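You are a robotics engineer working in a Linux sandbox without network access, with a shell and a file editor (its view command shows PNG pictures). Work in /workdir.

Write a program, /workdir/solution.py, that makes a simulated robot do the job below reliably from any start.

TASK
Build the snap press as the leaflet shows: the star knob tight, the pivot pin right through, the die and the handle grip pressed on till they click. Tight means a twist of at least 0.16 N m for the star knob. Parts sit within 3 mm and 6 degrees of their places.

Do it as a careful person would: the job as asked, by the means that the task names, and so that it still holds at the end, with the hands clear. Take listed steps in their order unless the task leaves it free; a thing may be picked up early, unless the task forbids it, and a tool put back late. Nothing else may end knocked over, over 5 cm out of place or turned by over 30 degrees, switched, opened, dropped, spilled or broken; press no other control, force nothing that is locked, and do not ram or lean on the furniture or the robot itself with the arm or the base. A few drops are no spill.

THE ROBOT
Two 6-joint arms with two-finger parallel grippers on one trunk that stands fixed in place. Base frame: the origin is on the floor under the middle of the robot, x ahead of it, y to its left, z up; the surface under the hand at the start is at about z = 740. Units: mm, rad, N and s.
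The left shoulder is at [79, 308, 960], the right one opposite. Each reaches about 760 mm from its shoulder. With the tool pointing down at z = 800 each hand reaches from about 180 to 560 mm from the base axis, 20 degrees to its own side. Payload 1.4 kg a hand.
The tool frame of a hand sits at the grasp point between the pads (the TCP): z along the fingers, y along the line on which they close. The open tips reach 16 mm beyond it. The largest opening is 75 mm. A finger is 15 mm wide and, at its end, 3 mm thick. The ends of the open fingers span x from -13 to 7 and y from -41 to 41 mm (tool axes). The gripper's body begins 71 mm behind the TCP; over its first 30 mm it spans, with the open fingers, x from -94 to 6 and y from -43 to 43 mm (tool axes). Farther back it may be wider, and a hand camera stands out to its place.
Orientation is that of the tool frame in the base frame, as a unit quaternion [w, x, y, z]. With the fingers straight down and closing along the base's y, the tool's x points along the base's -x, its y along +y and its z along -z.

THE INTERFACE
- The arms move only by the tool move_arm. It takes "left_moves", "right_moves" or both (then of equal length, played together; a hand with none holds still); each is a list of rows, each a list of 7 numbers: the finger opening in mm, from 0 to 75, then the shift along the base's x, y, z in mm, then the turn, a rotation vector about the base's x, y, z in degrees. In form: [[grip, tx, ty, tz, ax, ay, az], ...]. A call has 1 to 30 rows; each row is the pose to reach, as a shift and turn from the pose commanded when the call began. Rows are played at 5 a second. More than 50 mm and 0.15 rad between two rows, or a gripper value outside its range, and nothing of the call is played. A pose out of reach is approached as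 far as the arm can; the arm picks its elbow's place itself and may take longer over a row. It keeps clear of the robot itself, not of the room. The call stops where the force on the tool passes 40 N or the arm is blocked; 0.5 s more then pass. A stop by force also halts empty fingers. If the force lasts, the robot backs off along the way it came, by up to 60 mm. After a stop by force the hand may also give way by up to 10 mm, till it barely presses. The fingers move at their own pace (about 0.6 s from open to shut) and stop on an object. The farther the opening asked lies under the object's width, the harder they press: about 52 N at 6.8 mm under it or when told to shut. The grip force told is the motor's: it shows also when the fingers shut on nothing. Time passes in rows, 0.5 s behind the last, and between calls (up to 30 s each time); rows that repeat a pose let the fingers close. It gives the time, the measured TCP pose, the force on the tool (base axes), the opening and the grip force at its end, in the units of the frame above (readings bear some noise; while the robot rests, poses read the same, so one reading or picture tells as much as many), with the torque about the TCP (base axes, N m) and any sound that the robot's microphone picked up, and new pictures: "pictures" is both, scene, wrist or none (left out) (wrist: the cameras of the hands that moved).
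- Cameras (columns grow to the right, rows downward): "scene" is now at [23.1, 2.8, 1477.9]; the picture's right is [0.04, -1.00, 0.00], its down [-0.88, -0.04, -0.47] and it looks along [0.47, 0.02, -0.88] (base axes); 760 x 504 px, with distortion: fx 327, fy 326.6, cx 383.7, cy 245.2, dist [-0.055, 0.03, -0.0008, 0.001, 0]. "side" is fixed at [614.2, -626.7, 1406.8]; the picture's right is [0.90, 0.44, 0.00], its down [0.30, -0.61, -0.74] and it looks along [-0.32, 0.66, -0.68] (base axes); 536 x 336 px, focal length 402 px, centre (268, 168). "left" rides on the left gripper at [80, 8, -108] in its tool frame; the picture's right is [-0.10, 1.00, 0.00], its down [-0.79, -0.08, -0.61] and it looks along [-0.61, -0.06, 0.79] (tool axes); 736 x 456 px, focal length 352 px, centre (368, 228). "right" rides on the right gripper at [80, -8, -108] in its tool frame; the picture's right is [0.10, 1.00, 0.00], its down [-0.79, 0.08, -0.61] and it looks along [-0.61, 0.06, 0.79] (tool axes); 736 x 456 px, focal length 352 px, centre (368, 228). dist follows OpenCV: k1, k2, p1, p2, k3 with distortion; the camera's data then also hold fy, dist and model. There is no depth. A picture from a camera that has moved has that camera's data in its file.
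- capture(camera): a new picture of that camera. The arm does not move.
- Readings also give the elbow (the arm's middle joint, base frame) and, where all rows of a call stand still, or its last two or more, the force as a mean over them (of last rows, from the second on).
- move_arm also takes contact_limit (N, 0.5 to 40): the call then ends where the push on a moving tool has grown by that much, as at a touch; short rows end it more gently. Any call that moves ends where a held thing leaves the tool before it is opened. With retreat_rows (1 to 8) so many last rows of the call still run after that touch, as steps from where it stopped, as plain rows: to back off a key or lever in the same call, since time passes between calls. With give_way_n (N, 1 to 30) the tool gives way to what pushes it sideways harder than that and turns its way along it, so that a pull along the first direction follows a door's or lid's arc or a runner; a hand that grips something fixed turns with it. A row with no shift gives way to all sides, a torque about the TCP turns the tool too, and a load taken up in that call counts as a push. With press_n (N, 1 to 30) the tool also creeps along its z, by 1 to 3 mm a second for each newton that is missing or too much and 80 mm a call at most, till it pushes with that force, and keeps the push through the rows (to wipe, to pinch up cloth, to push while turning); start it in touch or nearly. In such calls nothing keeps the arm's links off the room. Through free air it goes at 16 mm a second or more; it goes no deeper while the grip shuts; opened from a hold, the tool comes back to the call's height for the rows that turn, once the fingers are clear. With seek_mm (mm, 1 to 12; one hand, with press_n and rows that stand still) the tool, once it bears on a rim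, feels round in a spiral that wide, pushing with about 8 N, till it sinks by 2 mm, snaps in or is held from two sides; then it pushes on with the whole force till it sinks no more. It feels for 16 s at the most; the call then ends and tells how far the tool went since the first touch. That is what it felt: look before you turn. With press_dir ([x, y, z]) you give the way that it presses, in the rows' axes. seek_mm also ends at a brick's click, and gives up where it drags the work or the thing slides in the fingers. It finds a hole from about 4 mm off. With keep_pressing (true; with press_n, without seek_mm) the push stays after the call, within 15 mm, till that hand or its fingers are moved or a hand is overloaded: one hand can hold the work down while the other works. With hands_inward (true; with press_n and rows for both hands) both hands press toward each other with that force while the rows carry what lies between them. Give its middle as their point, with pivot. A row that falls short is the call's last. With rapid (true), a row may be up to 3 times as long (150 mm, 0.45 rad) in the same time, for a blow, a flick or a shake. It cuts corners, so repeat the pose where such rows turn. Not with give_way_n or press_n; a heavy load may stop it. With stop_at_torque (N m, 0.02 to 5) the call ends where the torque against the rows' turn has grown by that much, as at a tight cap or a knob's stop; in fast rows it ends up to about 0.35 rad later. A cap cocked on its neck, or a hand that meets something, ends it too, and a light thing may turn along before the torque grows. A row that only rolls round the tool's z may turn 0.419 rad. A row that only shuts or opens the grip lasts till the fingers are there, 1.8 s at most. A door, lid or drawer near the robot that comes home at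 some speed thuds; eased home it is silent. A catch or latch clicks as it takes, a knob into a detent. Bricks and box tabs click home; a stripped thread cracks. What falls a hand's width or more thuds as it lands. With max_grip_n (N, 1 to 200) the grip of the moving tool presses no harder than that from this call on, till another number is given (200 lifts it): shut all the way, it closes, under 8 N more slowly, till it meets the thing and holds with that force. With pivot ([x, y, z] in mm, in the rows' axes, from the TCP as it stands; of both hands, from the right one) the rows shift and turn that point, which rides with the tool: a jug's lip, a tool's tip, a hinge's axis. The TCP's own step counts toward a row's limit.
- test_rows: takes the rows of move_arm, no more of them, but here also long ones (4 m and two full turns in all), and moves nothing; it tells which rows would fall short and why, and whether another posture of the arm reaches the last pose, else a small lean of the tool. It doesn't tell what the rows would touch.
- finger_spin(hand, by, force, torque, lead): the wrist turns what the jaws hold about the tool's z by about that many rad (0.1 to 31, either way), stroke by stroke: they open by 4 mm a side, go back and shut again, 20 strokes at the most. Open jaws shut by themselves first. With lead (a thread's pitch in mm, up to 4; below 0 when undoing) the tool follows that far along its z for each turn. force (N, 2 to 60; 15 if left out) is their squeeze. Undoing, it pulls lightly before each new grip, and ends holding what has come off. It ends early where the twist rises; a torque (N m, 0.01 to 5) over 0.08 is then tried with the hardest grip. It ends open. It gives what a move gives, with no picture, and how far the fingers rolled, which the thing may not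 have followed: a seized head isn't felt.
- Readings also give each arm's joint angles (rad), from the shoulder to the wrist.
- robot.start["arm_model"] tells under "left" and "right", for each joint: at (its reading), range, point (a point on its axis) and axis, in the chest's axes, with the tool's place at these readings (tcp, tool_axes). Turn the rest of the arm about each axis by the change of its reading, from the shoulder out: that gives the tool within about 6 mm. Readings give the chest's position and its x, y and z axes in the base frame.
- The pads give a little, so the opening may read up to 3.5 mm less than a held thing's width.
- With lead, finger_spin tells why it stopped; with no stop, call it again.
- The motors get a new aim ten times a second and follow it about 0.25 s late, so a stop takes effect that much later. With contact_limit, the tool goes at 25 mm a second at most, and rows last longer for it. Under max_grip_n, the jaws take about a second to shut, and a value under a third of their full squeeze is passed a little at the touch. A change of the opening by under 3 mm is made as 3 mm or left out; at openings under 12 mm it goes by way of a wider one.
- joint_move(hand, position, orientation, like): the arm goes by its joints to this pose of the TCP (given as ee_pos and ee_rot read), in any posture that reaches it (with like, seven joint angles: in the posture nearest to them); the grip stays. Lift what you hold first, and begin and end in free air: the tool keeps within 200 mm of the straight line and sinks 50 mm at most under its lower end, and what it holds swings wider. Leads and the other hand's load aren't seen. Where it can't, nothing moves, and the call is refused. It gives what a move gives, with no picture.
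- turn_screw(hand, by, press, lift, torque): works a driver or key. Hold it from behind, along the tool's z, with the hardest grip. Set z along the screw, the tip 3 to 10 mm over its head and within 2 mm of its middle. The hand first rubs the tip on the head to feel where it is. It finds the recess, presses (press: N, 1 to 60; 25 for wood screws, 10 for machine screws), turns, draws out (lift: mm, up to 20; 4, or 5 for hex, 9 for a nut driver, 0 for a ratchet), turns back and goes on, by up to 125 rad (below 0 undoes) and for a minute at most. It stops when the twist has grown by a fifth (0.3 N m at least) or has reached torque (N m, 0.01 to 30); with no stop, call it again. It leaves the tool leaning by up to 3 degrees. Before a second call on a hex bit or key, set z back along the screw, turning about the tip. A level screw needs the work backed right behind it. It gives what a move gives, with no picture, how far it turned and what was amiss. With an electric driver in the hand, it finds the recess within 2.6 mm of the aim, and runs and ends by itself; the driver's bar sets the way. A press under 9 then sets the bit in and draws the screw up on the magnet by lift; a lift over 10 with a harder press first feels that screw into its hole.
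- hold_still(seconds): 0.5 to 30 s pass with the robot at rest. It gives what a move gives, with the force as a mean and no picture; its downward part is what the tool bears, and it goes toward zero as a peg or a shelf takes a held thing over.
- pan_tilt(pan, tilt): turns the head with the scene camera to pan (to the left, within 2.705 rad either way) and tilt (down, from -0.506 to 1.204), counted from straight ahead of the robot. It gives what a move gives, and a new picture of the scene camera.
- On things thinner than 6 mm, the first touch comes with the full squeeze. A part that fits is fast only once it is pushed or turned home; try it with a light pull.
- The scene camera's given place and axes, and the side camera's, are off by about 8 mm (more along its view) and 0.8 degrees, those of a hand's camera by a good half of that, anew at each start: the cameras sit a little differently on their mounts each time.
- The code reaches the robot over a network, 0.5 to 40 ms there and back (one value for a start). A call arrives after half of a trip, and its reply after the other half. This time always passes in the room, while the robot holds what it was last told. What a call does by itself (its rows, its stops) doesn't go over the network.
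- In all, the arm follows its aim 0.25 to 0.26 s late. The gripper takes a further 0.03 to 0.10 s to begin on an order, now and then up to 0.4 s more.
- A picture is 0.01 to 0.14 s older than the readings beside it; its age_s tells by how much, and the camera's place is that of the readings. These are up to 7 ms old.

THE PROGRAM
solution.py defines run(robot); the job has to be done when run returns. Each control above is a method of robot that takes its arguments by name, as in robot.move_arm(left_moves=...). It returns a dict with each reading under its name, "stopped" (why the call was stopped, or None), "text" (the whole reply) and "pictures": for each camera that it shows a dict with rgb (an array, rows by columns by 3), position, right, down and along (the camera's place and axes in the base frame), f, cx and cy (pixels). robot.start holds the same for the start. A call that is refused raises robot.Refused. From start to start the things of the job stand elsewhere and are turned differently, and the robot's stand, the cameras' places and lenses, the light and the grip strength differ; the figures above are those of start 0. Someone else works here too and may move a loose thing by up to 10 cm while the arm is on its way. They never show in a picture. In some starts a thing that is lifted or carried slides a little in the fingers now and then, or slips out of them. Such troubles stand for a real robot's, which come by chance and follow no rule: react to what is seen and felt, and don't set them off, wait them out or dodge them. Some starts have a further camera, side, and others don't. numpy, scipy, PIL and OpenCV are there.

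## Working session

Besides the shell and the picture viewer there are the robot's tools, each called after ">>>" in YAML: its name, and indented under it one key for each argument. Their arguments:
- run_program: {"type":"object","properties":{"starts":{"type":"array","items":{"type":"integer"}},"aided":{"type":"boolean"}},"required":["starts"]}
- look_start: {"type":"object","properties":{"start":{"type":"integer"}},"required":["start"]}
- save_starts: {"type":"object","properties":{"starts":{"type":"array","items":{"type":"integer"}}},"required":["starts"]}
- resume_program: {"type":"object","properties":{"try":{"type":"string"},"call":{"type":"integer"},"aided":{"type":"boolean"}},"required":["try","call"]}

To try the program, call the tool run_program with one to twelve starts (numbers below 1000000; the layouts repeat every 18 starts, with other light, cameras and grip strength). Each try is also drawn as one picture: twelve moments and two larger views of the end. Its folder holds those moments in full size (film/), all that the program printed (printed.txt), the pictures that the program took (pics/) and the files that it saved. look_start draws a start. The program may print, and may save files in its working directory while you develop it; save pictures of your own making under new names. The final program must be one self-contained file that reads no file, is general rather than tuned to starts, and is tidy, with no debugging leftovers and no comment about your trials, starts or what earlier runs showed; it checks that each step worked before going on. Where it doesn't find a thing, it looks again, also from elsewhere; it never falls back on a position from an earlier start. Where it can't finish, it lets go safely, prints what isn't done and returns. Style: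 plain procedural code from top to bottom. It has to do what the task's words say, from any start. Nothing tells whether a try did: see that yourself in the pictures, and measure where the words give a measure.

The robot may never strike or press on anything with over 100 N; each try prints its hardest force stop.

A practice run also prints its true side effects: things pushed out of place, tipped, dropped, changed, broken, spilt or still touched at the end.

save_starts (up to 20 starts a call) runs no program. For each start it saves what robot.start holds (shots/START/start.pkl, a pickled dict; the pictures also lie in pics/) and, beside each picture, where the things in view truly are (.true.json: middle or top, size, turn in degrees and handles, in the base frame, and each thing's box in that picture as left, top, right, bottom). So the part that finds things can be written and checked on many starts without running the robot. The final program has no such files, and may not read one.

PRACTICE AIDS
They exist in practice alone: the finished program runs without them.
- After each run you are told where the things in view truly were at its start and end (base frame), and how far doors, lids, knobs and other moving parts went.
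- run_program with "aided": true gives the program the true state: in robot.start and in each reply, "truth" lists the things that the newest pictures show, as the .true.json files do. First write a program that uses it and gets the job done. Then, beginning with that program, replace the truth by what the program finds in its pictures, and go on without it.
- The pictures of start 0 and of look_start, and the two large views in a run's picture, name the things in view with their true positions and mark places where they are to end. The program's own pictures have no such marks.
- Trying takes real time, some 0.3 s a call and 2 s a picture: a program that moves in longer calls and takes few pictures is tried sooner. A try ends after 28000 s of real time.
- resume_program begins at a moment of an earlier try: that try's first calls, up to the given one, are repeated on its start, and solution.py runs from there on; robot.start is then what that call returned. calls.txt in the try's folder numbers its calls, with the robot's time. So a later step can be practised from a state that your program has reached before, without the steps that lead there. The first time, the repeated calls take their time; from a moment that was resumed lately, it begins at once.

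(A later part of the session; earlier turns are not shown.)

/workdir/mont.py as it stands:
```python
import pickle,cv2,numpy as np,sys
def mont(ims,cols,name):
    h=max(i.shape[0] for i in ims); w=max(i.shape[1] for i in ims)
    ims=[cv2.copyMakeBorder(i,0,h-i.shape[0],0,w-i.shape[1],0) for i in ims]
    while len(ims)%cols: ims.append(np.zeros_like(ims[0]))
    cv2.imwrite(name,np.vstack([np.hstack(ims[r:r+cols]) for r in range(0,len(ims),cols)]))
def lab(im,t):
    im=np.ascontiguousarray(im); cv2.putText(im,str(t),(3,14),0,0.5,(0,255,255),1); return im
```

```bash
cd /workdir && cat src/l_insert.py src/m_knob.py
```

```text
# ------------------------------------------------------------------ putting parts into their seats

LATERAL = [0, 1, 3, 4, 5]
CLICKING = ('die', 'grip')
SPRINGINESS = .4      # the push in N for each mm that the tool is ordered beyond what it touches
SPIRAL = np.array([[r * math.cos(a), r * math.sin(a)] for r, a in zip(np.sqrt(np.arange(20)), np.sqrt(np.arange(20)) * 4)])
RECEIVERS = {'base': [], 'head': [('head', (.5, .5, 1.5))], 'lever': [('head', (.5, .5, 1.5)), ('lever', (2, 1, 2.5))]}
FINGERTIPS = np.array(grid([-5.5, 5], [-2.3, 2.3], [14.5])).T


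def viewpoints(arm, point, near, far, n=5000):
    """Joint angles and camera poses, at random, from which a hand's camera shows a point."""
    turned = facing(bearing(arm, point) + rng.uniform(-90, 90, n), rng.uniform(-10, 90, n), rng.uniform(-40, 40, n))
    T = viewing_poses(arm, point, turned @ rz(rng.uniform(-90, 90, n)), rng.uniform(near, far, n), rng.uniform(-.7, .7, n))
    q, room = joints_for(arm, T)
    q, T = q[room > .12], T[room > .12]
    free = clearance(arm, q, surroundings(), 12) > 16
    return q[free], T[free] @ arm['mount']


def watch(arm, name, T, eye=None, others=(), landmark=None):
    """Brings a hand's camera to where it shows a part at pose T and what takes it (or a landmark), from another side than an eye.

    It keeps out of the way of the other arm at the joint angles listed in others.
    """
    other, point, landmark = partner_of(arm), T[:3, 3] if others else middle_of(name, T), landmark or SEATS[name]['on']
    q, cameras = viewpoints(arm, point, 140, 340)
    for beside in others:
        free = clearance(arm, q, [], 12, beside=beside) > 12
        q, cameras = q[free], cameras[free]

    def across(eyes):
        sight = apply(inv(T), eyes) - apply(inv(T), point)
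        both, sideways = [np.einsum('...i,...j', v, v) for v in (unit(sight), unit(np.cross(sight, UP)))]
        return (.7 * sideways * PARTS[name]['round'] + .3 * (np.eye(3) - both)) / norm(sight)[..., None, None] ** 2
    blur = np.linalg.inv(across(cameras[:, :3, 3]) + (5e-6 * np.eye(3) if eye is None else across(eye)) + 1e-8 * np.eye(3))
    sharp = 1 / (blur[:, 0, 0] + blur[:, 1, 1] + .2 * blur[:, 2, 2])
    world, view = [(MODELS[thing], P) for thing, P in state['things'].items() if thing != name], take_view(arm)
    world.append((fingers(round(other['width'])), T @ inv(other['held']['T']) if other['held'] else other['T']))

    def shown(k, thing, P):
        own = fingers(12), cameras[k] @ inv(arm['mount'])
        picture = shot(view, cameras[k], RIGID, [item for item in world if item[1] is not P] + [own])
        return len(outline(view, MODELS[thing], picture['look'] @ P, picture['others'])['X'])

    def worth(k):
        anchor = shown(k, landmark, state['things'][landmark])
        return shown(k, name, T) * norm(cameras[k, :3, 3] - point) * sharp[k] ** .5 * ramp(anchor, -20, 120)
    ready_fingers(arm, 12)
    for k in sorted(np.argsort(-sharp)[:60], key=worth)[:-7:-1]:
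        try:
            move_to(arm, q[k])
            note('watch', cameras[k, :3, 3] - point, 'own', eye is not None and eye - point, len(q))  #DBG
            return
        except Setback:
            continue
    raise Setback('the %s camera finds no place to watch from' % arm['hand'])


def anchored(picture, model, T):
    """A picture whose camera's pose has been corrected on a thing that stands at pose T."""
    carry = adjoint(inv(picture['look'] @ T))
    found = fit(model, T, carry @ picture['slack'] @ carry.T + spread(1, .3), [dict(picture, slack=RIGID)], WIDE[1:])
    note('   anchor', picture['view'].get('hand'), found['score'], found['count'], six(gap(T, found['T'])))  #DBG
    if found['score'] < .3 or found['count'] < 40:
        return picture
    look = picture['look'] @ found['T'] @ inv(T)
    carry = adjoint(look @ T)
    return dict(picture, look=look, slack=carry @ (found['doubt'] * 2 + spread(.15, .05)) @ carry.T)


def weakest(found):
    """The least share of a fit's outline that any one picture bears out."""
    return min([each['support'].mean() for each in found['each'] if len(each['support']) > 14], default=0)


def measure(name, views, arm=None):
    """Fits a part near its seat in pictures that are first tied to the base, and then to what takes the part.

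    If an arm holds the part, the first view is that arm's.
    """
    things = state['things']
    pictures = [world_shot(view, 'base', slack=camera_doubt(view) * 2 + spread(1, .2)) for view in views]
    pictures = [anchored(picture, MODELS['base'], things['base']) for picture in pictures]

    def showing(thing):
        return [dict(world_shot(p['view'], thing, camera=inv(p['look'])), slack=p['slack']) for p in pictures]
    for thing, degrees in RECEIVERS[SEATS[name]['on']]:
        found = fit(MODELS[thing], things[thing], spread(.5, degrees), showing(thing), WIDE[1:], seat_of(thing))
        note('   receiver', thing, found['score'], found['count'], six(gap(seat_of(thing), found['T'])))  #DBG
        if found['score'] > .35 and found['count'] > 50:
            things[thing] = found['T']
            pictures = [anchored(picture, MODELS[thing], things[thing]) for picture in showing(thing)]
    T, tool = things[name], arm and inv(arm['mount'] @ pictures[0]['look'])
    if arm:
        prior, carry = tool @ arm['held']['grasp'], adjoint(inv(pictures[0]['look'] @ T))
        doubt, starts = hold_doubt(arm['held']) + carry @ pictures[0]['slack'] @ carry.T, [(T, NEAR), (prior, NEAR)]
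    else:
        prior, doubt = T, upright_doubt(name, T, *((1, 1) if name == 'spring' else (2.5, 2.5)))
        starts = [(T, NEAR), (T, WIDE[1:]), (seat_for(name, T), NEAR)]
    found = max([fit(MODELS[name], start, doubt, showing(name), rounds, prior) for start, rounds in starts], key=merit)
    if arm and weakest(found) < .33:
        slid = find_slid(arm['held'], tool, showing(name))
        note('slid2?', found['score'], weakest(found), slid['score'], weakest(slid), six(gap(tool, slid['T'] @ inv(arm['held']['grasp']))))  #DBG
        if merit(slid) > 1.2 * merit(found):
            found = slid
            arm['held']['grasp'] = arm['held']['seen'] = inv(tool) @ slid['T']
    note('measure', name, keep('measure', views, T, found['T']), found['score'], [len(e['support']) for e in found['each']], np.array([e['support'].mean() for e in found['each'] if len(e['support'])]), 'by', six(gap(T, found['T'])), 'seat', six(gap(seat_of(name), found['T'] @ inv(seat_for(name, found['T'])) @ seat_of(name))), 'sd', np.sqrt(np.diag(found['doubt'])[:3]))  #DBG
    return found


def eye_of(arm):
    return apply(arm['T'], arm['mount'][:3, 3])


def locate_held(arm, way=None):
    """Finds with both cameras where the held part is, and tells whether they show it.

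    Given the arm's joint angles along its way, the other hand looks from two sides and keeps off that way.
    """
    name, other = arm['held']['name'], partner_of(arm)
    views = [check_hold(arm), take_view(other)]
    if way:
        watch(other, name, state['things'][name], eye_of(other), way)
        views.append(take_view(other))
    found = measure(name, views, arm)
    if found['score'] < .25 or weakest(found) < .14:
        return False
    arm['held']['T'] = inv(arm['T']) @ found['T']
    place_arm(arm)
    return True


def line_up(arm, name, height):
    """Holds a part in line with its seat, at some height over it."""
    for _ in range(4):
        approach(arm, seat_for(name, state['things'][name]) @ shift(0, 0, height) @ inv(arm['held']['T']), 1.2)
        before = state['things'][name]
        if not locate_held(arm):
            raise Setback('the cameras do not show the %s in the hand' % name)
        change = gap(before, state['things'][name])
        if norm(change[:3]) < 1.5 and norm(change[3:]) < 2 * DEG:
            return


def feed(arm, seat, grasp, touch, inside, goal, most, steer=(), counter=lambda force: None):
    """Feeds a part down its seat's axis, with the tool at pose grasp in the part's frame.

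    Above the height touch it learns how far the tool trails its order; any more lag than that is a push.
    Above the height inside the part is kept in line, and felt round in a spiral (over a slot, to and fro) if it stalls;
    below, only the axes to steer are. The feed ends at the height goal, at a click or at the most force. Gives the height then.
    """
    def miss():
        return gap(seat, arm['T'] @ inv(grasp))
    order, clicked = gap(seat, commanded(arm) @ inv(grasp)), state['clicked']
    spiral = list(np.diff(SPIRAL, axis=0) * ((1.5, 0) if 1 in steer and 0 not in steer else 1))
    start = miss()[2]
    trails = start - order[2] + 4
    for _ in range(90):
        height = miss()[2]
        if touch < height < start - 2.5:
            trails = min(height - order[2], (trails + height - order[2]) / 2 + 1)
        push = (height - order[2] - trails - 2) * SPRINGINESS
        note('   feed', six(miss()), 'trails', trails, 'f', push, 'F', arm['force'] @ seat[:3, :3], 'w', arm['width'], len(spiral))  #DBG
        if state['clicked'] > clicked or height < goal or (push > most if height < inside else not spiral):
            break
        if height > inside and push > min(most, 2):
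            order[:2] += spiral.pop(0)
        else:
            axes = list(steer if height < inside else LATERAL) if push < 0 else []
            order[axes] -= .6 * miss()[axes]
            order[2] -= 2.5 if height > inside or most < 3 and height < 6 else 5
        aim = order.copy()
        aim[2] = max(order[2], height - trails - 4)
        force = (aim[2] - order[2]) * SPRINGINESS
        if bear(arm, [seat @ step(aim) @ grasp], -force * seat[:3, 2], apply(seat, UP * height), other_aim=counter(force))['stopped']:
            break
    for _ in range(2):
        order[2] = max(order[2], miss()[2] - trails + 1.5)
        bear(arm, [seat @ step(order) @ grasp], np.zeros(3), seat[:3, 3], other_aim=counter(0))
    note('   eased', six(miss()), arm['force'] @ seat[:3, :3])  #DBG
    return miss()[2]


def hook_over(arm, seat, grasp):
    """Sets the spring down askew, draws its low side against the boss and rights it, so that it slips over."""
    def askew(side, share=1.):
        return rz(side) @ shift(2.2 * share, 0, 0) @ ry(11 * share) @ rz(-side) @ grasp
    sides = np.arange(0, 360, 30)
    q, room = joints_for(arm, seat @ shift(0, 0, 2) @ askew(sides))
    side = sides[np.minimum(clearance(arm, q, surroundings('spring'), arm['width']), 50 * room).argmax()]
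    approach(arm, seat @ shift(0, 0, 18) @ askew(side), 1.2)
    feed(arm, seat, askew(side), 8, 8, -4, 1.2, LATERAL)
    inward = -(seat @ rz(side))[:3, 0]
    for shares, force in (([1, 1], -2 * UP), ([1, 1, 1, .8, .6, .4, .2, 0, 0], 2.5 * (inward - UP)), ([0, 0], -2.5 * UP)):
        bear(arm, [seat @ askew(side, share) for share in shares], force, seat[:3, 3])
        note('   hook', side, six(gap(seat, arm['T'] @ inv(grasp))), arm['force'])  #DBG
    glide(arm, arm['T'])


def is_in(name, slack=0.):
    """Whether a part sits as deep and as straight as it has to when the fingers let go of it."""
    miss = miss_of(name)
    aside = norm(miss[:2]) < SEATS[name]['aside'] + slack and (name != 'lever' or abs(miss[1]) < 1.3 + slack * .4)
    return aside and miss[2] < SEATS[name]['within'] + slack and norm(miss[3:]) < (6 + 3 * slack) * DEG


def insert(arm):
    """Carries the held part to its seat and feeds it in; draws it out again if it does not get there."""
    name, held = arm['held']['name'], arm['held']
    entry, short, push = (SEATS[name][key] for key in ('entry', 'short', 'push'))
    inside, goal = entry - 4.5, short if name in ('ram', 'lever', 'pin') else -5
    seat = best_turn(arm, way_in(name))[0] @ shift(0, 0, -short)
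    tools = [seat @ shift(0, 0, height) @ inv(held['T']) for height in (short, entry + 5, entry + 30)]
    move_to(arm, joints_for(arm, tools[2])[0])
    check_hold(arm)
    way = list(joints_for(arm, np.array([T @ shift(0, 0, -back) for T in tools for back in (0, 45)]))[0])
    watch(partner_of(arm), name, tools[1] @ held['T'], apply(tools[1], arm['mount'][:3, 3]), way)
    try:
        line_up(arm, name, entry + 22)
        for _ in range(4):
            height = entry + 10 if miss_of(name)[2] > inside - 12 else miss_of(name)[2] + 14
            line_up(arm, name, height)
            locate_held(arm, way)
            seat, touch = seat_for(name, state['things'][name]), entry + 1 if height > entry else height - 9
            if name == 'spring':
                hook_over(arm, seat, inv(held['T']))
            else:
                feed(arm, seat, inv(held['T']), touch, inside, goal, push, (1, 3) * (name == 'lever'))
            locate_held(arm)
            if is_in(name):
                for _ in range(2):
                    if name == 'grip' and not state['clicked']:
                        press_grip(arm)
                return
        raise Setback('the %s does not go in' % name)
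    except Setback:
        if arm['held'] and state['clicked'] and name in CLICKING:
            return
        if arm['held']:
            glide(arm, tools[2])
        raise


def fingertip_grasp(face, *without, arms=None):
    """An arm, and its tool's pose in the frame of a face, for pushing along the face's -z with closed fingertips."""
    n, options = 3000, []
    tips = rz(rng.uniform(0, 360, n)) @ ry(rng.uniform(0, 50, n)) @ rz(rng.uniform(0, 360, n)) @ DOWN @ shift(0, 0, -14)
    corners = placed(tips, FINGERTIPS)
    tips[:, :3, 3] -= corners[np.arange(n), corners[..., 2].argmin(1)] * [.7, .7, 1]
    for arm in arms or state['arms'].values():
        q, room = joints_for(arm, np.array([face @ shift(0, 0, z) @ tips for z in (0, 35)]))
        k = np.nonzero(room.min(0) > .1)[0][:600]
        if len(k):
            gaps = clearance(arm, q[:, k].reshape(-1, 6), surroundings(*without), 0, alone=not arms).reshape(2, -1).min(0)
            score = (gaps > 3) * ramp(gaps, -5, 10) * ramp(room.min(0)[k], -.1, .4) * tips[k, 2, 2] ** 2
            options.append((score.max(), arm, tips[k[score.argmax()]]))
    score, arm, tip = max(options, key=lambda option: option[0], default=(0, None, None))
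    if not score:
        raise Setback('no hand reaches there to push')
    note('fingertip', arm['hand'], score, angle_between(-UP, tip[:3, 2]))  #DBG
    return arm, tip


def bring_fingertips(arm, face, tip, gap_):
    """Takes the closed fingertips to just before a face."""
    ready_fingers(arm, 0, max_grip_n=200)
    move_to(arm, joints_for(arm, face @ shift(0, 0, 25) @ tip)[0])
    learn_from(take_view(arm))
    approach(arm, face @ shift(0, 0, gap_) @ tip, 1.2)


def push_home(name, most):
    """Pushes a part along its axis with closed fingertips on its end, with up to a force."""
    face, out = seat_of(name) @ shift(0, 0, MODELS[name]['V'][:, 2].max()), max(miss_of(name)[2], 0)
    arm, tip = fingertip_grasp(face, name)
    park(partner_of(arm))
    bring_fingertips(arm, face @ shift(0, 0, out), tip, 9)
    height = feed(arm, face, tip, out + 2, out + 2, -25 if most > 5 else -2.5, most)
    state['things'][name] = seat_for(name, state['things'][name]) @ shift(0, 0, np.clip(height, 0, out))
    glide(arm, face @ shift(0, 0, out + 25) @ tip)


def press_grip(arm):
    """Pushes the held grip on till it clicks, while the other hand holds the press against it."""
    back = state['things']['head'] @ shift(0, 48, 73) @ rx(90)
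    other, tip = fingertip_grasp(back, 'head', 'lever', arms=[partner_of(arm)])
    bring_fingertips(other, back, tip, 3)
    resting, grasp, height = commanded(other), inv(arm['held']['T']), miss_of('grip')[2]

    def counter(force):
        return pushing(other, back @ shift(0, 0, -3 * (force > 0)) @ inv(back) @ resting, -force * back[:3, 2], back[:3, 3])
    seat = state['things']['grip'] @ shift(0, 0, -height)
    approach(arm, seat @ shift(0, 0, height + 15) @ grasp, 2)
    feed(arm, seat, grasp, height + 4, 50, -30, 29, counter=counter)
    glide(other, back @ shift(0, 0, 25) @ tip)


def centre_grip(arm):
    """Swings the lever, which has some play on its pin, till the held grip stands over the middle of the base."""
    things, pivot = state['things'], seat_of('lever')[:3, 3]
    watch(partner_of(arm), 'grip', things['grip'], eye_of(arm), [arm['q']], 'base')
    for _ in range(3):
        if not locate_held(arm):
            return
        aside = apply(inv(things['base']), middle_of('grip', things['grip']))[0]
        note('centre', aside)  #DBG
        if abs(aside) < 1:
            return
        turn = about(pivot, spin(2, aside / norm(middle_of('grip', things['grip']) - pivot)))
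        things['lever'] = turn @ things['lever']
        settle(arm, turn @ arm['T'], .7)


# ------------------------------------------------------------------ screwing the knob down

PITCH, THREAD = 1.25, 7.5
TWIST = .5


def plan_strokes():
    """The arm, the grasp and the azimuths with which the knob on its stud is turned best."""
    seat, world, options = seat_of('knob'), surroundings('knob'), []
    for arm in state['arms'].values():
        azimuths = bearing(arm, seat[:3, 3]) + np.arange(150, -151, -5)
        for lean in range(10, 56, 5):
            G = shift(0, 0, 16) @ facing(0, lean) @ shift(3, 0, -3)
            q, room = joints_for(arm, np.array([seat @ shift(0, 0, z) @ rz(azimuths) @ G for z in (0, THREAD)]))
            room = np.minimum(room.min(0), clearance(arm, q[0], world, 48, alone=True) / 15)
            for count in range(9, 26, 2):
                least = np.lib.stride_tricks.sliding_window_view(room, count).min(1)
                score = min(least.max(), .2) * count ** .5 * (1 - lean / 150)
                options.append((score, arm, G, azimuths[least.argmax():][:count]))
    return max(options, key=lambda option: option[0])[1:]


def tighten():
    """Runs the knob down with a light grip, which slips at the stop, and then tightens it with a firm one."""
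    seat, (arm, G, azimuths) = seat_of('knob'), plan_strokes()
    note('strokes', arm['hand'], azimuths[[0, -1]], angle_between(-UP, G[:3, 2]))  #DBG
    height, free, firm, twist = min(miss_of('knob')[2], THREAD), [], False, 0

    def at(azimuth):
        return seat @ shift(0, 0, max(height, 0)) @ rz(azimuth) @ G
    park(partner_of(arm))
    ready_fingers(arm, 46)
    move_to(arm, joints_for(arm, at(azimuths[0]) @ shift(0, 0, -45))[0])
    learn_from(take_view(arm))
    glide(arm, at(azimuths[0]))
    while twist < TWIST and height > -THREAD:
        set_opening(arm, 0, max_grip_n=200 if firm else 10)
        if arm['width'] < 25:
            break
        azimuth = azimuths[0] if firm else azimuths[-1]
        if not firm:
            bear(arm, [at(a) for a in azimuths], -2 * UP * (len(free) < 4), seat[:3, 3])
        while azimuth > azimuths[-1] and twist < TWIST:
            azimuth -= 1 if twist > .1 else 2.5
            follow(arm, [at(azimuth)] * 2)
            twist = arm['moment'][2] - np.median(free or .08)
            note('  firm', azimuth, twist, six(gap(at(azimuth) @ inv(G), arm['T'] @ inv(G))))  #DBG
        note('  stroke', height, arm['moment'][2], arm['width'], six(gap(at(azimuth) @ inv(G), arm['T'] @ inv(G))))  #DBG
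        if len(free) < 8 and height > 3:
            free.append(arm['moment'][2])
        height -= PITCH * (azimuths[0] - azimuth) / 360
        firm = arm['moment'][2] > np.median(free or .08) + .1 or height < -1.5
        glide(arm, arm['T'])
        set_opening(arm, 46)
        if twist < TWIST:
            follow(arm, [at(a) for a in azimuths[::-1]])
    set_opening(arm, 46, max_grip_n=200)
    glide(arm, arm['T'] @ shift(0, 0, -45))
    state['things']['knob'] = seat @ shift(0, 0, max(height, 0))
    if twist < TWIST:
        raise Setback('the knob does not get tight')
```

```bash
cd /workdir && cat src/x_job.py src/y_debug.py src/z_run.py; cat t38.py
```

```text
# ------------------------------------------------------------------ the job

def take_stock():
    """Finds the press, calibrates the arms on it, and finds the parts."""
    things, fixtures = state['things'], state['fixtures']
    fixtures['unseen'] = block(200, 2000, -2000, 2000, 0, 140), np.eye(4)
    for arm in state['arms'].values():
        park(arm)
    scene = find_press()
    fixtures['unseen'] = block(-300, 2000, -2000, 2000, 0, 125), np.eye(4)
    for side, (beyond, height) in zip((1, 1, -1, -1), [(520, 30), (700, 320)] * 2):
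        fixtures[side * beyond] = block(-300, 2000, *sorted((side * beyond, side * 2000)), 0, height), np.eye(4)
    leaflet = find_leaflet([scene])
    if leaflet is None:
        fixtures['leaflet'] = block(190, 2000, -2000, 2000, 0, 280), np.eye(4)
    else:
        things['leaflet'] = leaflet
    views = [scene] + survey()
    del fixtures['unseen']
    doubtful = []
    for name in PARTS:
        found = search(name, views)
        note('found', name, found and found['worth'], found and middle_of(name, found['T']))  #DBG
        if found:
            things[name] = found['T']
        if not found or found['worth'] < .45:
            doubtful.append(name)
    note(keep('survey', views))  #DBG
    for name in doubtful:
        if name in things:
            lose(name)
        find_again(name)


def follow_press():
    """Looks with the scene camera whether the press has been shifted on its board; if so, it is followed with its parts."""
    things, (pan, tilt, camera) = state['things'], state['gaze']
    on_it = ['base'] + [name for name in SEATS if {name, SEATS[name]['on']} <= set(things) and is_in(name, 4)]
    view = dict(scene_view(pan, tilt), camera=camera)
    picture = anchored(world_shot(view, 'board', *on_it), MODELS['board'], things['board'])
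    model, old, offsets = MODELS['base'], things['base'], square(110, 2.5)
    turned = old @ rz(np.arange(-30, 31, 3))
    scores = np.array([match(model, T, [picture], offsets) for T in turned])
    k, j = np.unravel_index(scores.argmax(), scores.shape)
    there, here = [fit(model, T, upright_doubt('base', T, (mm, mm, .3), (.1, .1, mm)), [picture])
                   for T, mm in ((pose(None, offsets[j]) @ turned[k], 3), (old, 1))]
    moved = norm(apply(there['T'], model['V']) - apply(old, model['V'])).max()
    note('base', keep('base', [view]), moved, there['score'], here['score'], six(gap(old, there['T'])))  #DBG
    if moved > 5 and there['score'] > max(.3, 1.2 * here['score']):
        new = pose(None, there['T'][:3, 3] * [1, 1, 0]) @ spin(2, math.atan2(there['T'][1, 0], there['T'][0, 0]))
        things.update({name: new @ inv(old) @ things[name] for name in on_it})
        MODELS['press'] = build(*base_items(new), *board_items())


def holder():
    return next((arm for arm in state['arms'].values() if arm['held']), None)


def fetch(name):
    """Gets a part into a hand in such a way that it can go into its seat; it may be put down on the way."""
    may_clear = True
    for turn in range(9):
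        arm, place = holder(), None
        if not arm:
            if name not in state['things']:
                find_again(name)
            if may_clear and within_reach(name, way_out(name)) < .05:
                may_clear = attempt(make_room, name) and turn < 3
                continue
            arm, G, width, T, place = plan_carry(name)
            pick(arm, name, G, width, T)
        if place is None and arm['held']['name'] == name and best_turn(arm, way_in(name))[1]:
            return arm
        put_down(arm, place)
    raise Setback('the %s could not be taken the right way round' % name)


def inspect(name, afresh=True):
    """Measures a part in its seat with both cameras; unless afresh, first from where they are."""
    left, right = state['arms'].values()
    for move in (afresh, True, True):
        if move:
            watch(left, name, state['things'][name], eye_of(left))
            watch(right, name, state['things'][name], eye_of(left))
        found = measure(name, [take_view(left), take_view(right)])
        if found['score'] > .25 and found['count'] > 25:
            state['things'][name] = found['T']
            return
    lose(name)
    raise Setback('the %s is not in its seat' % name)


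def finish(name):
    """Presses or screws home a part that has been put into its seat, and checks it."""
    if name == 'knob':
        tighten()
        inspect(name)
    if name == 'pin' and miss_of(name)[2] > 1.5 or name == 'die' and not state['clicked']:
        push_home(name, 29 if name == 'die' else 2.9)
        inspect(name)
    if miss_of(name)[2] > 2.8 and not (name in CLICKING and state['clicked']):
        raise Setback('the %s is not home' % name)


def seems_in(name):
    return not holder() and name in state['things'] and is_in(name, 1)


def fit_part(name):
    """Puts a part into its place, from wherever it is."""
    if name not in state['things'] and not holder():
        find_again(name)
    if seems_in(name):
        inspect(name)
    if not seems_in(name):
        arm = fetch(name)
        state['clicked'] = False
        insert(arm)
        if name == 'grip':
            attempt(centre_grip, arm)
        let_go(arm)
        inspect(name, afresh=False)
        if not seems_in(name):
            inspect(name)
        if not seems_in(name):
            raise Setback('the %s has not stayed in its seat' % name)
    finish(name)
    note('DONE', name, keep('done'), six(miss_of(name)), state['clicked'])  #DBG


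def empty_hands():
    for _ in range(4):
        if holder():
            attempt(put_down, holder(), None)


def build_press(to_do):
    """Fits the parts in their order, and strikes each off the list when it is in.

    After every second setback the part is laid down, and the part that may be barring its way is checked again.
    """
    barred_by = {'ram': 'spring', 'pin': 'lever'}
    setbacks = dict.fromkeys(to_do, 0)
    while to_do and max(setbacks.values()) < 9:
        name = to_do[0]
        if attempt(fit_part, name):
            to_do.pop(0)
            continue
        setbacks[name] += 1
        if all([attempt(park, arm) for arm in state['arms'].values()]):
            follow_press()
        if setbacks[name] % 2 == 0:
            if seems_in(name) and name != 'knob':
                attempt(fetch, name)
            empty_hands()
            if name in barred_by and not seems_in(name):
                to_do.insert(0, barred_by[name])


import pickle, time, os  #DBG
np.set_printoptions(precision=2, suppress=True, linewidth=200)  #DBG
_log = []  #DBG
def note(*a):  #DBG
    a = [round(float(x), 2) if isinstance(x, (float, np.floating)) else x for x in a]  #DBG
    _log.append(' '.join(map(str, ['[%d %.0f]' % (state.get('calls', 0), time.process_time())] + a)))  #DBG
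    with open('notes.txt', 'a') as f: f.write(_log[-1] + '\n')  #DBG
def trace(arm, rows, reply):  #DBG
    state['calls'] = state.get('calls', 0) + 1  #DBG
    h = arm['hand']  #DBG
    with open('trace.pkl', 'ab') as f: pickle.dump((state['calls'], h, arm['aim'], arm['read'], reply[h + '_contact_force'], reply[h + '_moment'], arm['width'], reply[h + '_grasp_force'], reply['t']), f)  #DBG
    known = ('t:', 'chest', 'head pan', 'stops so far') + tuple(a + b for a in SIDE for b in ('_ee_', '_contact', '_mean', '_moment', '_grip', '_grasp', '_joint', '_elbow', ' joints allow'))  #DBG
    more = [l for l in reply['text'].split('\n') if l and not l.startswith(known)]  #DBG
    if more: note('TEXT', more, {k: v for k, v in reply.items() if 'sound' in k})  #DBG
    if reply['stopped'] or 'out of reach' in reply['text']:  #DBG
        note('STOP', arm['hand'], reply['stopped'], [l for l in reply['text'].split('\n') if 'reach' in l], arm['force'], arm['read'])  #DBG
def slim(view):  #DBG
    v = {k: x for k, x in view.items() if isinstance(k, str) and k not in PAINTS + ['edges', 'image', 'rgb', 'contrast']}  #DBG
    v['png'] = cv2.imencode('.png', view['rgb'])[1]  #DBG
    return v  #DBG
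def plain_state():  #DBG
    s = {k: x for k, x in state.items() if k not in ('robot', 'views')}  #DBG
    s['arms'] = {h: {**a, 'sightings': [{k: v[k] for k in ('hand', 'read', 'way', 'load', 'sighting')} for v in a['sightings']]} for h, a in s['arms'].items()}  #DBG
    return s  #DBG
_count = [0]  #DBG
def keep(tag, *things):  #DBG
    _count[0] += 1  #DBG
    things = [[slim(v) for v in t] if isinstance(t, list) and t and isinstance(t[0], dict) and 'rgb' in t[0] else t for t in things]  #DBG
    pickle.dump((plain_state(), *things), open('k%03d_%s.pkl' % (_count[0], tag), 'wb'))  #DBG
    return 'k%03d@%d' % (_count[0], state.get('all', 0))  #DBG
def six(d): return np.r_[d[:3], np.degrees(d[3:])].round(1)  #DBG
class Counting:  #DBG
    def __init__(self, robot): self.robot, self.start = robot, robot.start  #DBG
    def __getattr__(self, name):  #DBG
        if name == 'Refused': return self.robot.Refused  #DBG
        state['all'] = state.get('all', 0) + 1  #DBG
        return getattr(self.robot, name)  #DBG
def restore(robot, run, k):  #DBG
    import glob  #DBG
    state.update(pickle.load(open(glob.glob('/workdir/runs/%s*/k%03d_*.pkl' % (run, k))[0], 'rb'))[0]); state.setdefault('clicked', False); state['robot'] = Counting(robot); _count[0] = k  #DBG
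    fix_state()  #DBG
    note('restored', state['all'], [a['read'] - read_joints(robot.start, h) for h, a in state['arms'].items() if h + '_ee_pos' in robot.start])  #DBG
def fix_state():  #DBG
    for a in state['arms'].values():  #DBG
        if a['held']: a['held'].setdefault('seen', a['held']['grasp'])  #DBG
    state['last_seen'] = {n: T if np.ndim(T) == 2 else pose(None, T - MODELS[n]['middle'] - 300 * UP) for n, T in state.get('last_seen', {}).items() if n not in state['things']}  #DBG
    if 'press' in state['things']: del state['things']['press']; state['things'].update(base=np.eye(4), board=np.eye(4))  #DBG
    state['fixtures'].pop('unseen', 0); state['fixtures']['board'] = block(*BOARD, TABLE_Z, 0), np.eye(4)  #DBG
    for a in state['arms'].values():  #DBG
        for v in [a] + a['sightings']:  #DBG
            if np.ndim(v.get('load', 0)) == 0: v['load'] = np.array([0, 0, 0, v.get('load', 0)])  #DBG
def old_gaze(run):  #DBG
    import glob  #DBG
    state['gaze'] = .05, 1.02, pickle.load(open(glob.glob('/workdir/runs/%s*/k*_survey.pkl' % run)[0], 'rb'))[1][0]['camera']  #DBG


def run(robot):
    robot = Counting(robot)  #DBG
    set_up(robot)
    to_do = list(SEATS) + ['pin']      # the pin is checked once more after the grip has been pressed on
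    if attempt(take_stock):
        build_press(to_do)
    empty_hands()
    for arm in state['arms'].values():
        attempt(park, arm)
    print('Not done: ' + ', '.join(dict.fromkeys(to_do)) if to_do else 'The press is built.')
from dev import *
import dev,sys
np.set_printoptions(precision=2,suppress=True,linewidth=200)
ims=[]
for run,k in [('045_start118',5),('042_start96',2),('045_start106',5),('045_start106',1),('042_start96',1)]:
    views=load_k(run,k)[0]; name='die'
    state['things'].pop(name,None)
    print(run,k)
    f=search(name,views); print('search',round(f['worth'],2),middle_of(name,f['T']),f['T'][:3,2])
    pics=best_pictures([world_shot(v,name) for v in views], middle_of(name,f['T']), 6)
    for p in pics+[None]*(6-len(pics)):
        if p is None: ims.append(np.zeros((250,250,3),np.uint8)); continue
        v=p['view']; c=project(v,apply(p['look'],middle_of(name,f['T']))); r=30
        ims.append(lab(sized(draw(v,[(MODELS[name],p['look']@f['T'])],k=5,box=(max(c[0]-r,0),max(c[1]-r,0),c[0]+r,c[1]+r),occ=p['others'],spacing=2),250,250),run[4:]+' %d'%k))
mont(ims,6,'v/a.png')
```

```bash
cd /workdir && cat src/h_find.py; cat dev.py; ls runs | tail -30; ls runs/045*start118* | head -50
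```

```text
# ------------------------------------------------------------------ finding things

CELLS = np.array(grid(np.arange(-270, 300, 30), np.arange(-480, 481, 30), [0., 70.])).T


def smoothed(view, sigma=.8):
    return cv2.GaussianBlur(view['rgb'].astype(np.float32), (0, 0), sigma)


def edge_maps(view):
    """For eight directions: how clear an edge across that direction lies at or beside each pixel."""
    if 'edges' not in view:
        image = smoothed(view, .7)
        slopes = [cv2.Sobel(image, -1, *d, scale=.22) for d in ((1, 0), (0, 1))]
        x, y = [s * math.sqrt(3) + s.mean(2, keepdims=True) * (1 - math.sqrt(3)) for s in slopes]
        level = (12 + .12 * cv2.dilate(image.mean(2), np.ones((5, 5), np.uint8))) ** 2
        straight, slanted = np.mean(x * x - y * y, 2) / level, np.mean(2 * x * y, 2) / level
        strength, maps = np.hypot(straight, slanted), []
        for a in np.arange(8) * np.pi / 4:
            lined_up = ramp((straight * math.cos(a) + slanted * math.sin(a)) / (strength + 1e-6), .3, .85)
            maps.append(cv2.dilate(lined_up * strength / (strength + .25), np.ones((3, 3), np.uint8)))
        view['edges'] = (np.array(maps) * 255).astype(np.uint8)
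    return view['edges']


def paint_map(view, paint):
    if paint not in view:
        image = smoothed(view)
        score = paint_score(image, paint)
        if paint in ('black', 'hole'):
            score = score * ramp(image.mean(2) / np.median(image.mean(2)), 1, .55)
        view[paint] = (score * 255).astype(np.uint8)
    return view[paint]


def match(model, T, shots, offsets):
    """How well a model's outline suits the pictures at pose T shifted by each of the offsets."""
    total, count = np.zeros(len(offsets)), 0
    for picture in shots:
        view, here = picture['view'], picture['look'] @ T
        points = outline(view, model, here, picture['others'], 4)
        middle, size = apply(here, model['middle']), np.array(view['rgb'].shape[1::-1])
        moved = np.round(project(view, middle + offsets @ picture['look'][:3, :3].T) - project(view, middle)).astype(int)

        def sample(image, uv, layer=0):
            uv = np.round(uv).astype(int)
            index = (layer * size[1] + uv[:, 1]) * size[0] + uv[:, 0]
            return image.take(index + (moved[:, 1:] * size[0] + moved[:, :1]), mode='clip') * np.float32(1 / 255)
        for paint in np.unique(points['paint']):
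            keep = (points['paint'] == paint) & ~points['faint']
            uv, normal, name = points['uv'][keep], points['normal'][keep], PAINTS[paint]
            layer = np.round(np.arctan2(normal[:, 1], normal[:, 0]) * 8 / np.pi).astype(int) % 8
            gate = sample(paint_map(view, name), uv - 2.5 * normal)
            if name in ('green', 'red', 'brass', 'black', 'board', 'paper'):
                gate = gate * (1 - .8 * sample(paint_map(view, name), uv + 3 * normal))
            total += np.sum(sample(edge_maps(view), uv, layer) * gate, 1)
            count += len(uv)
    return total / (count + 6)


def square(reach, spacing):
    return np.array(grid(*[np.arange(-reach, reach + .1, spacing)] * 2, [0])).T


def peaks(score, apart, most):
    """Rows and columns of a map's highest local maxima, the highest first."""
    rows, columns = np.nonzero((score >= cv2.dilate(score, np.ones((apart, apart), np.uint8))) & (score > .02))
    return [(rows[k], columns[k]) for k in np.argsort(-score[rows, columns])[:most]]


def scene_view(pan, tilt):
    """An undistorted picture of the scene camera."""
    reply = state['robot'].pan_tilt(pan=pan, tilt=tilt)
    picture = reply['pictures']['scene']
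    f, cx, cy = picture['f'], picture['cx'], picture['cy']
    lens = np.array([[f, 0, cx - .5], [0, picture.get('fy', f), cy - .5], [0, 0, 1]])
    ideal = np.array([[f, 0, cx - .5], [0, f, cy - .5], [0, 0, 1]])
    rgb = cv2.undistort(picture['rgb'], lens, np.array(picture.get('dist', np.zeros(5)), float), None, ideal)
    axes = Rotation.from_matrix(np.array([picture['right'], picture['down'], picture['along']]).T).as_matrix()
    return new_view(rgb, f, (cx, cy), camera=state['site'] @ pose(axes, picture['position']), arms=arms_as_balls(*SIDE))


def locate_press(view):
    """The press's pose in a scene view, or None."""
    picture, model, guesses = shot(view, view['camera'], RIGID), MODELS['press'], []
    green = cv2.GaussianBlur(paint_map(view, 'green').astype(np.float32) / 255, (0, 0), 9)
    offsets = square(72, 4)
    for row, column in peaks(green, 31, 5):
        ray = view['camera'][:3, :3] @ np.r_[((column, row) - view['centre']) / view['f'], 1]
        spot = (view['camera'][:3, 3] - ray * (view['camera'][2, 3] - 15) / ray[2]) * [1, 1, 0]
        for yaw in range(0, 360, 6):
            score = match(model, pose(None, spot) @ rz(yaw), [picture], offsets)
            guesses.append((score.max(), pose(None, spot + offsets[score.argmax()]) @ rz(yaw)))
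    guesses.sort(key=lambda guess: -guess[0])
    tries = [fit(model, T, spread((20, 20, 15), (1, 1, 5)), [picture], WIDE) for _, T in guesses[:12]]
    found = max(tries, key=merit, default=None)
    note('press', np.array([g[0] for g in guesses[:5]]), np.array([t['score'] for t in tries]), found['count'])  #DBG
    return found['T'] if found and found['score'] > .4 else None


def find_press():
    """Looks for the press with the scene camera and ties the work frame to it."""
    for pan, tilt in ((.05, 1.02), (.4, .95), (-.35, .95), (0, .75), (0, 1.2)):
        view = scene_view(pan, tilt)
        T = locate_press(view)
        if T is not None:
            level = pose(None, T[:3, 3]) @ spin(2, math.atan2(T[1, 0], T[0, 0]))
            state['site'] = inv(level) @ state['site']
            for arm in state['arms'].values():
                place_arm(arm)
            view.update(camera=inv(T) @ view['camera'], arms=arms_as_balls(*SIDE))
            state['things'].update(base=np.eye(4), board=np.eye(4))
            state['gaze'] = pan, tilt, view['camera']
            state['fixtures']['board'] = block(*BOARD, TABLE_Z, 0), np.eye(4)
            return view
    raise Setback('the press was not found')


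def facing(azimuth, lean, bank=0):
    """Tool orientations: fingers down, leaning forward and to the side, turned to an azimuth."""
    return rz(azimuth) @ ry(-np.asarray(lean)) @ rx(bank) @ DOWN


def bearing(arm, point):
    towards = np.asarray(point) - foot(arm)[:3, 3]
    return np.degrees(np.arctan2(towards[..., 1], towards[..., 0]))


def viewing_poses(arm, points, orientations, distances, aside=0.):
    """Tool poses that show each point at its distance in the clear upper part of the picture."""
    T = orientations.copy()
    sight = unit(np.c_[np.broadcast_to(aside, len(T)), np.full(len(T), -.3), np.ones(len(T))])
    seen = apply(arm['mount'], sight * np.reshape(distances, (-1, 1)))
    T[:, :3, 3] = points - (T[:, :3, :3] @ seen[..., None])[..., 0]
    return T


def clear_of_fingers(arm, X):
    """Whether points in the camera's frame show in the picture and not behind the open fingers."""
    uv = X[..., :2] / np.maximum(X[..., 2:], 1e-3)
    between = (np.abs(uv[..., 0]) < .17) & (uv[..., 1] < .3)
    return (X[..., 2] > 60) & (np.abs(uv[..., 0]) < .98) & (uv[..., 1] > -.6) & ((uv[..., 1] < -.12) | between)


def plan_survey(arm, need, count):
    """Chooses views that together show the cells of the table, and the press for calibrating."""
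    n = 1500
    points = CELLS[rng.choice(len(CELLS), n, p=need / need.sum())]
    points[:n // 4] = rng.normal(0, 40, (n // 4, 3))
    turned = facing(bearing(arm, points) + rng.uniform(-70, 70, n), rng.uniform(-20, 40, n), rng.uniform(-20, 20, n))
    T = viewing_poses(arm, points, turned, rng.uniform(280, 460, n))
    q, room = joints_for(arm, T)
    q, T = q[room > .12], T[room > .12]
    free = clearance(arm, q, surroundings()) > 35
    q, looks = q[free], inv(T[free] @ arm['mount'])

    def worth(points):
        X = placed(looks, points)
        return clear_of_fingers(arm, X) * ramp(norm(X), 620, 330)
    shows, press = worth(CELLS), worth(MODELS['press']['skin']).mean(1)
    chosen, novel = [int(np.argmax(press + .1 * shows.mean(1)))], np.ones(len(q))
    while len(chosen) < count:
        need *= 1 - .6 * shows[chosen[-1]]
        novel *= ramp(norm(q - q[chosen[-1]]), 0, 1.1)
        gain = shows @ need
        chosen.append(int(np.argmax((gain / gain.max() + .5 * press) * novel ** .5)))
    route = chosen[:1]
    while len(route) < count:
        route.append(min(set(chosen) - set(route), key=lambda k: travel(q[k], q[route[-1]])))
    return T[free][route]


def sweep(arm, need, count):
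    """Takes a hand's camera over the table, and gives its views."""
    views = []
    set_opening(arm, 75)
    for T in plan_survey(arm, need * ramp(CELLS[:, 1] * SIDE[arm['hand']], -200, 0), count):
        try:
            move_to(arm, joints_for(arm, T)[0], margin=30)
            views.append(learn_from(take_view(arm)))
        except Setback as setback:
            print(setback)
    park(arm)
    return views


def survey():
    """Takes both hand cameras over the table. Calibrates the arms and gives the views."""
    need, views = 1 / (1 + off_board(CELLS) / 100), []
    for hand, arm in state['arms'].items():
        mine = sweep(arm, need, 13)
        find_mount(arm, mine)
        calibrate(arm)
        for _ in range(2):
            arm['sightings'] = [view for view in mine if sight_press(view)]
            calibrate(arm)
        note('misfit', np.array([v['misfit'] for v in arm['sightings']]))  #DBG
        if len(arm['sightings']) < 4:
            raise Setback('the %s arm could not be calibrated' % hand)
        views += mine
    return views


def set_up(robot):
    state.update(robot=robot, arms={}, things={}, fixtures={}, last_seen={}, clicked=False, site=shift(0, 0, TABLE_Z - 740))
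    state['fixtures']['table'] = block(-2000, 2000, -2000, 2000, -60, TABLE_Z), np.eye(4)
    for hand, side in SIDE.items():
        state['arms'][hand] = dict(hand=hand, foot=shift(60, 300 * side, 960), model=USUAL.copy(), doubt=np.diag(DOUBT ** 2),
                                   mount=nominal_mount(hand), sightings=[], way=np.zeros(6), held=None, load=NO_LOAD, opening=75.)
    take_readings(robot.start)
    for arm in state['arms'].values():
        arm['aim'] = arm['read']
import glob
for f in sorted(glob.glob('/workdir/src/[a-y]_*.py')): exec(compile(open(f).read(),f,'exec'))
from mont import mont,lab
def note(*a): print(*[round(float(x),2) if isinstance(x,(float,np.floating)) else x for x in a])
def fat(v):
    v=dict(v); v['rgb']=cv2.imdecode(v.pop('png'),1); v.setdefault('partner',(75,shift(0,0,3000))); v.setdefault('arms',[v['other']] if 'other' in v else []); return v
def load(path):
    s,views=pickle.load(open(path,'rb'))[:2]; state.clear(); state.update(s); refresh(); return [fat(v) for v in views]
def draw(view,items,k=2,box=None,occ=(),pad=20,spacing=3,flip=None):
    """items: (model, T in camera frame)"""
    im=cv2.resize(view['rgb'][:,:,::-1],None,fx=k,fy=k,interpolation=cv2.INTER_CUBIC); allp=[]
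    for i,(m,T) in enumerate(items):
        o=outline(view,m,T,[x for j,x in enumerate(items) if j!=i]+list(occ),spacing)
        for p,inn in zip(o['uv'],o['faint']):
            cv2.circle(im,tuple(np.round(((p+.5)*k-.5)*8).astype(int)),6,(0,255,255) if inn else (255,0,255),-1,cv2.LINE_AA,3)
        if i==0 or box=='all': allp.append(o['uv'])
    if box in('auto','all'):
        P=np.vstack(allp)
        if len(P)==0: return im[:50,:50]
        a=np.maximum(P.min(0)-pad,0)*k; b=(P.max(0)+pad)*k; im=im[int(a[1]):int(b[1]),int(a[0]):int(b[0])]
    elif box: im=im[int(box[1]*k):int(box[3]*k),int(box[0]*k):int(box[2]*k)]
    if flip if flip is not None else 'hand' in view: im=im[::-1,::-1]
    return np.ascontiguousarray(im)
def sized(im,w,h):
    k=min(h/im.shape[0],w/im.shape[1]); return cv2.resize(im,None,fx=k,fy=k,interpolation=cv2.INTER_AREA if k<1 else cv2.INTER_CUBIC)

import json
LONG={'head':'press head','spring':'return spring','ram':'press ram','lever':'press lever','pin':'pivot pin','die':'lower die','knob':'star knob','grip':'handle grip'}
def truth(start):
    T={}
    for f in glob.glob(f'/workdir/shots/{start%18}/pics/*.true.json'):
        for t in json.load(open(f))['things']: T[t['name']]=t
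    o=np.array(T['snap press work board']['centre'])+[50,0,0]; o[2]=749
    return {k:(np.array(T[n]['centre'])-o,T[n]['tilt'],T[n]['yaw']) for k,n in LONG.items()}

def refresh():
    fix_state()
    state['fixtures']={'table':(block(-2000,2000,-2000,2000,-60,TABLE_Z),np.eye(4)),'board':(block(*BOARD,TABLE_Z,0),np.eye(4))}
def load_state(r):
    state.clear(); state.update(pickle.load(open(f'/workdir/states/{r}.pkl','rb'))); refresh()
def load_k(run,k):
    f=glob.glob(f'/workdir/runs/{run}*/k{int(k):03d}_*.pkl')[0]; data=pickle.load(open(f,'rb')); state.clear(); state.update(data[0]); fix_state(); state.setdefault('clicked',False)
    return [[fat(v) for v in d] if isinstance(d,list) and d and isinstance(d[0],dict) and 'png' in d[0] else d for d in data[1:]]
031_start22
032_start40
032_start41
032_start43
033_start43
033_start58
033_start59
033_start64
034_start58
035_start58
036_start80
037_start80
038_start80
039_start90
039_start91
039_start92
039_start93
040_start91
041_start91
042_start100
042_start102
042_start96
042_start99
043_start102
044_start102
045_start103
045_start105
045_start106
045_start117
045_start118
calls.txt
film
film.png
k001_survey.pkl
k002_look.pkl
k003_setback.pkl
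k004_base.pkl
k005_again.pkl
k006_look.pkl
k007_hold.pkl
k008_hold.pkl
k009_hold.pkl
k010_measure.pkl
k011_hold.pkl
k012_measure.pkl
k013_hold.pkl
k014_measure.pkl
k015_hold.pkl
k016_measure.pkl
k017_hold.pkl
k018_measure.pkl
k019_hold.pkl
k020_measure.pkl
k021_hold.pkl
k022_measure.pkl
k023_hold.pkl
k024_measure.pkl
k025_hold.pkl
k026_measure.pkl
k027_hold.pkl
k028_measure.pkl
k029_hold.pkl
k030_measure.pkl
k031_hold.pkl
k032_measure.pkl
k033_hold.pkl
k034_measure.pkl
k035_hold.pkl
k036_measure.pkl
k037_hold.pkl
k038_measure.pkl
k039_setback.pkl
k040_base.pkl
k041_hold.pkl
k042_again.pkl
k043_look.pkl
k044_hold.pkl
k045_hold.pkl
k046_hold.pkl
k047_measure.pkl
```

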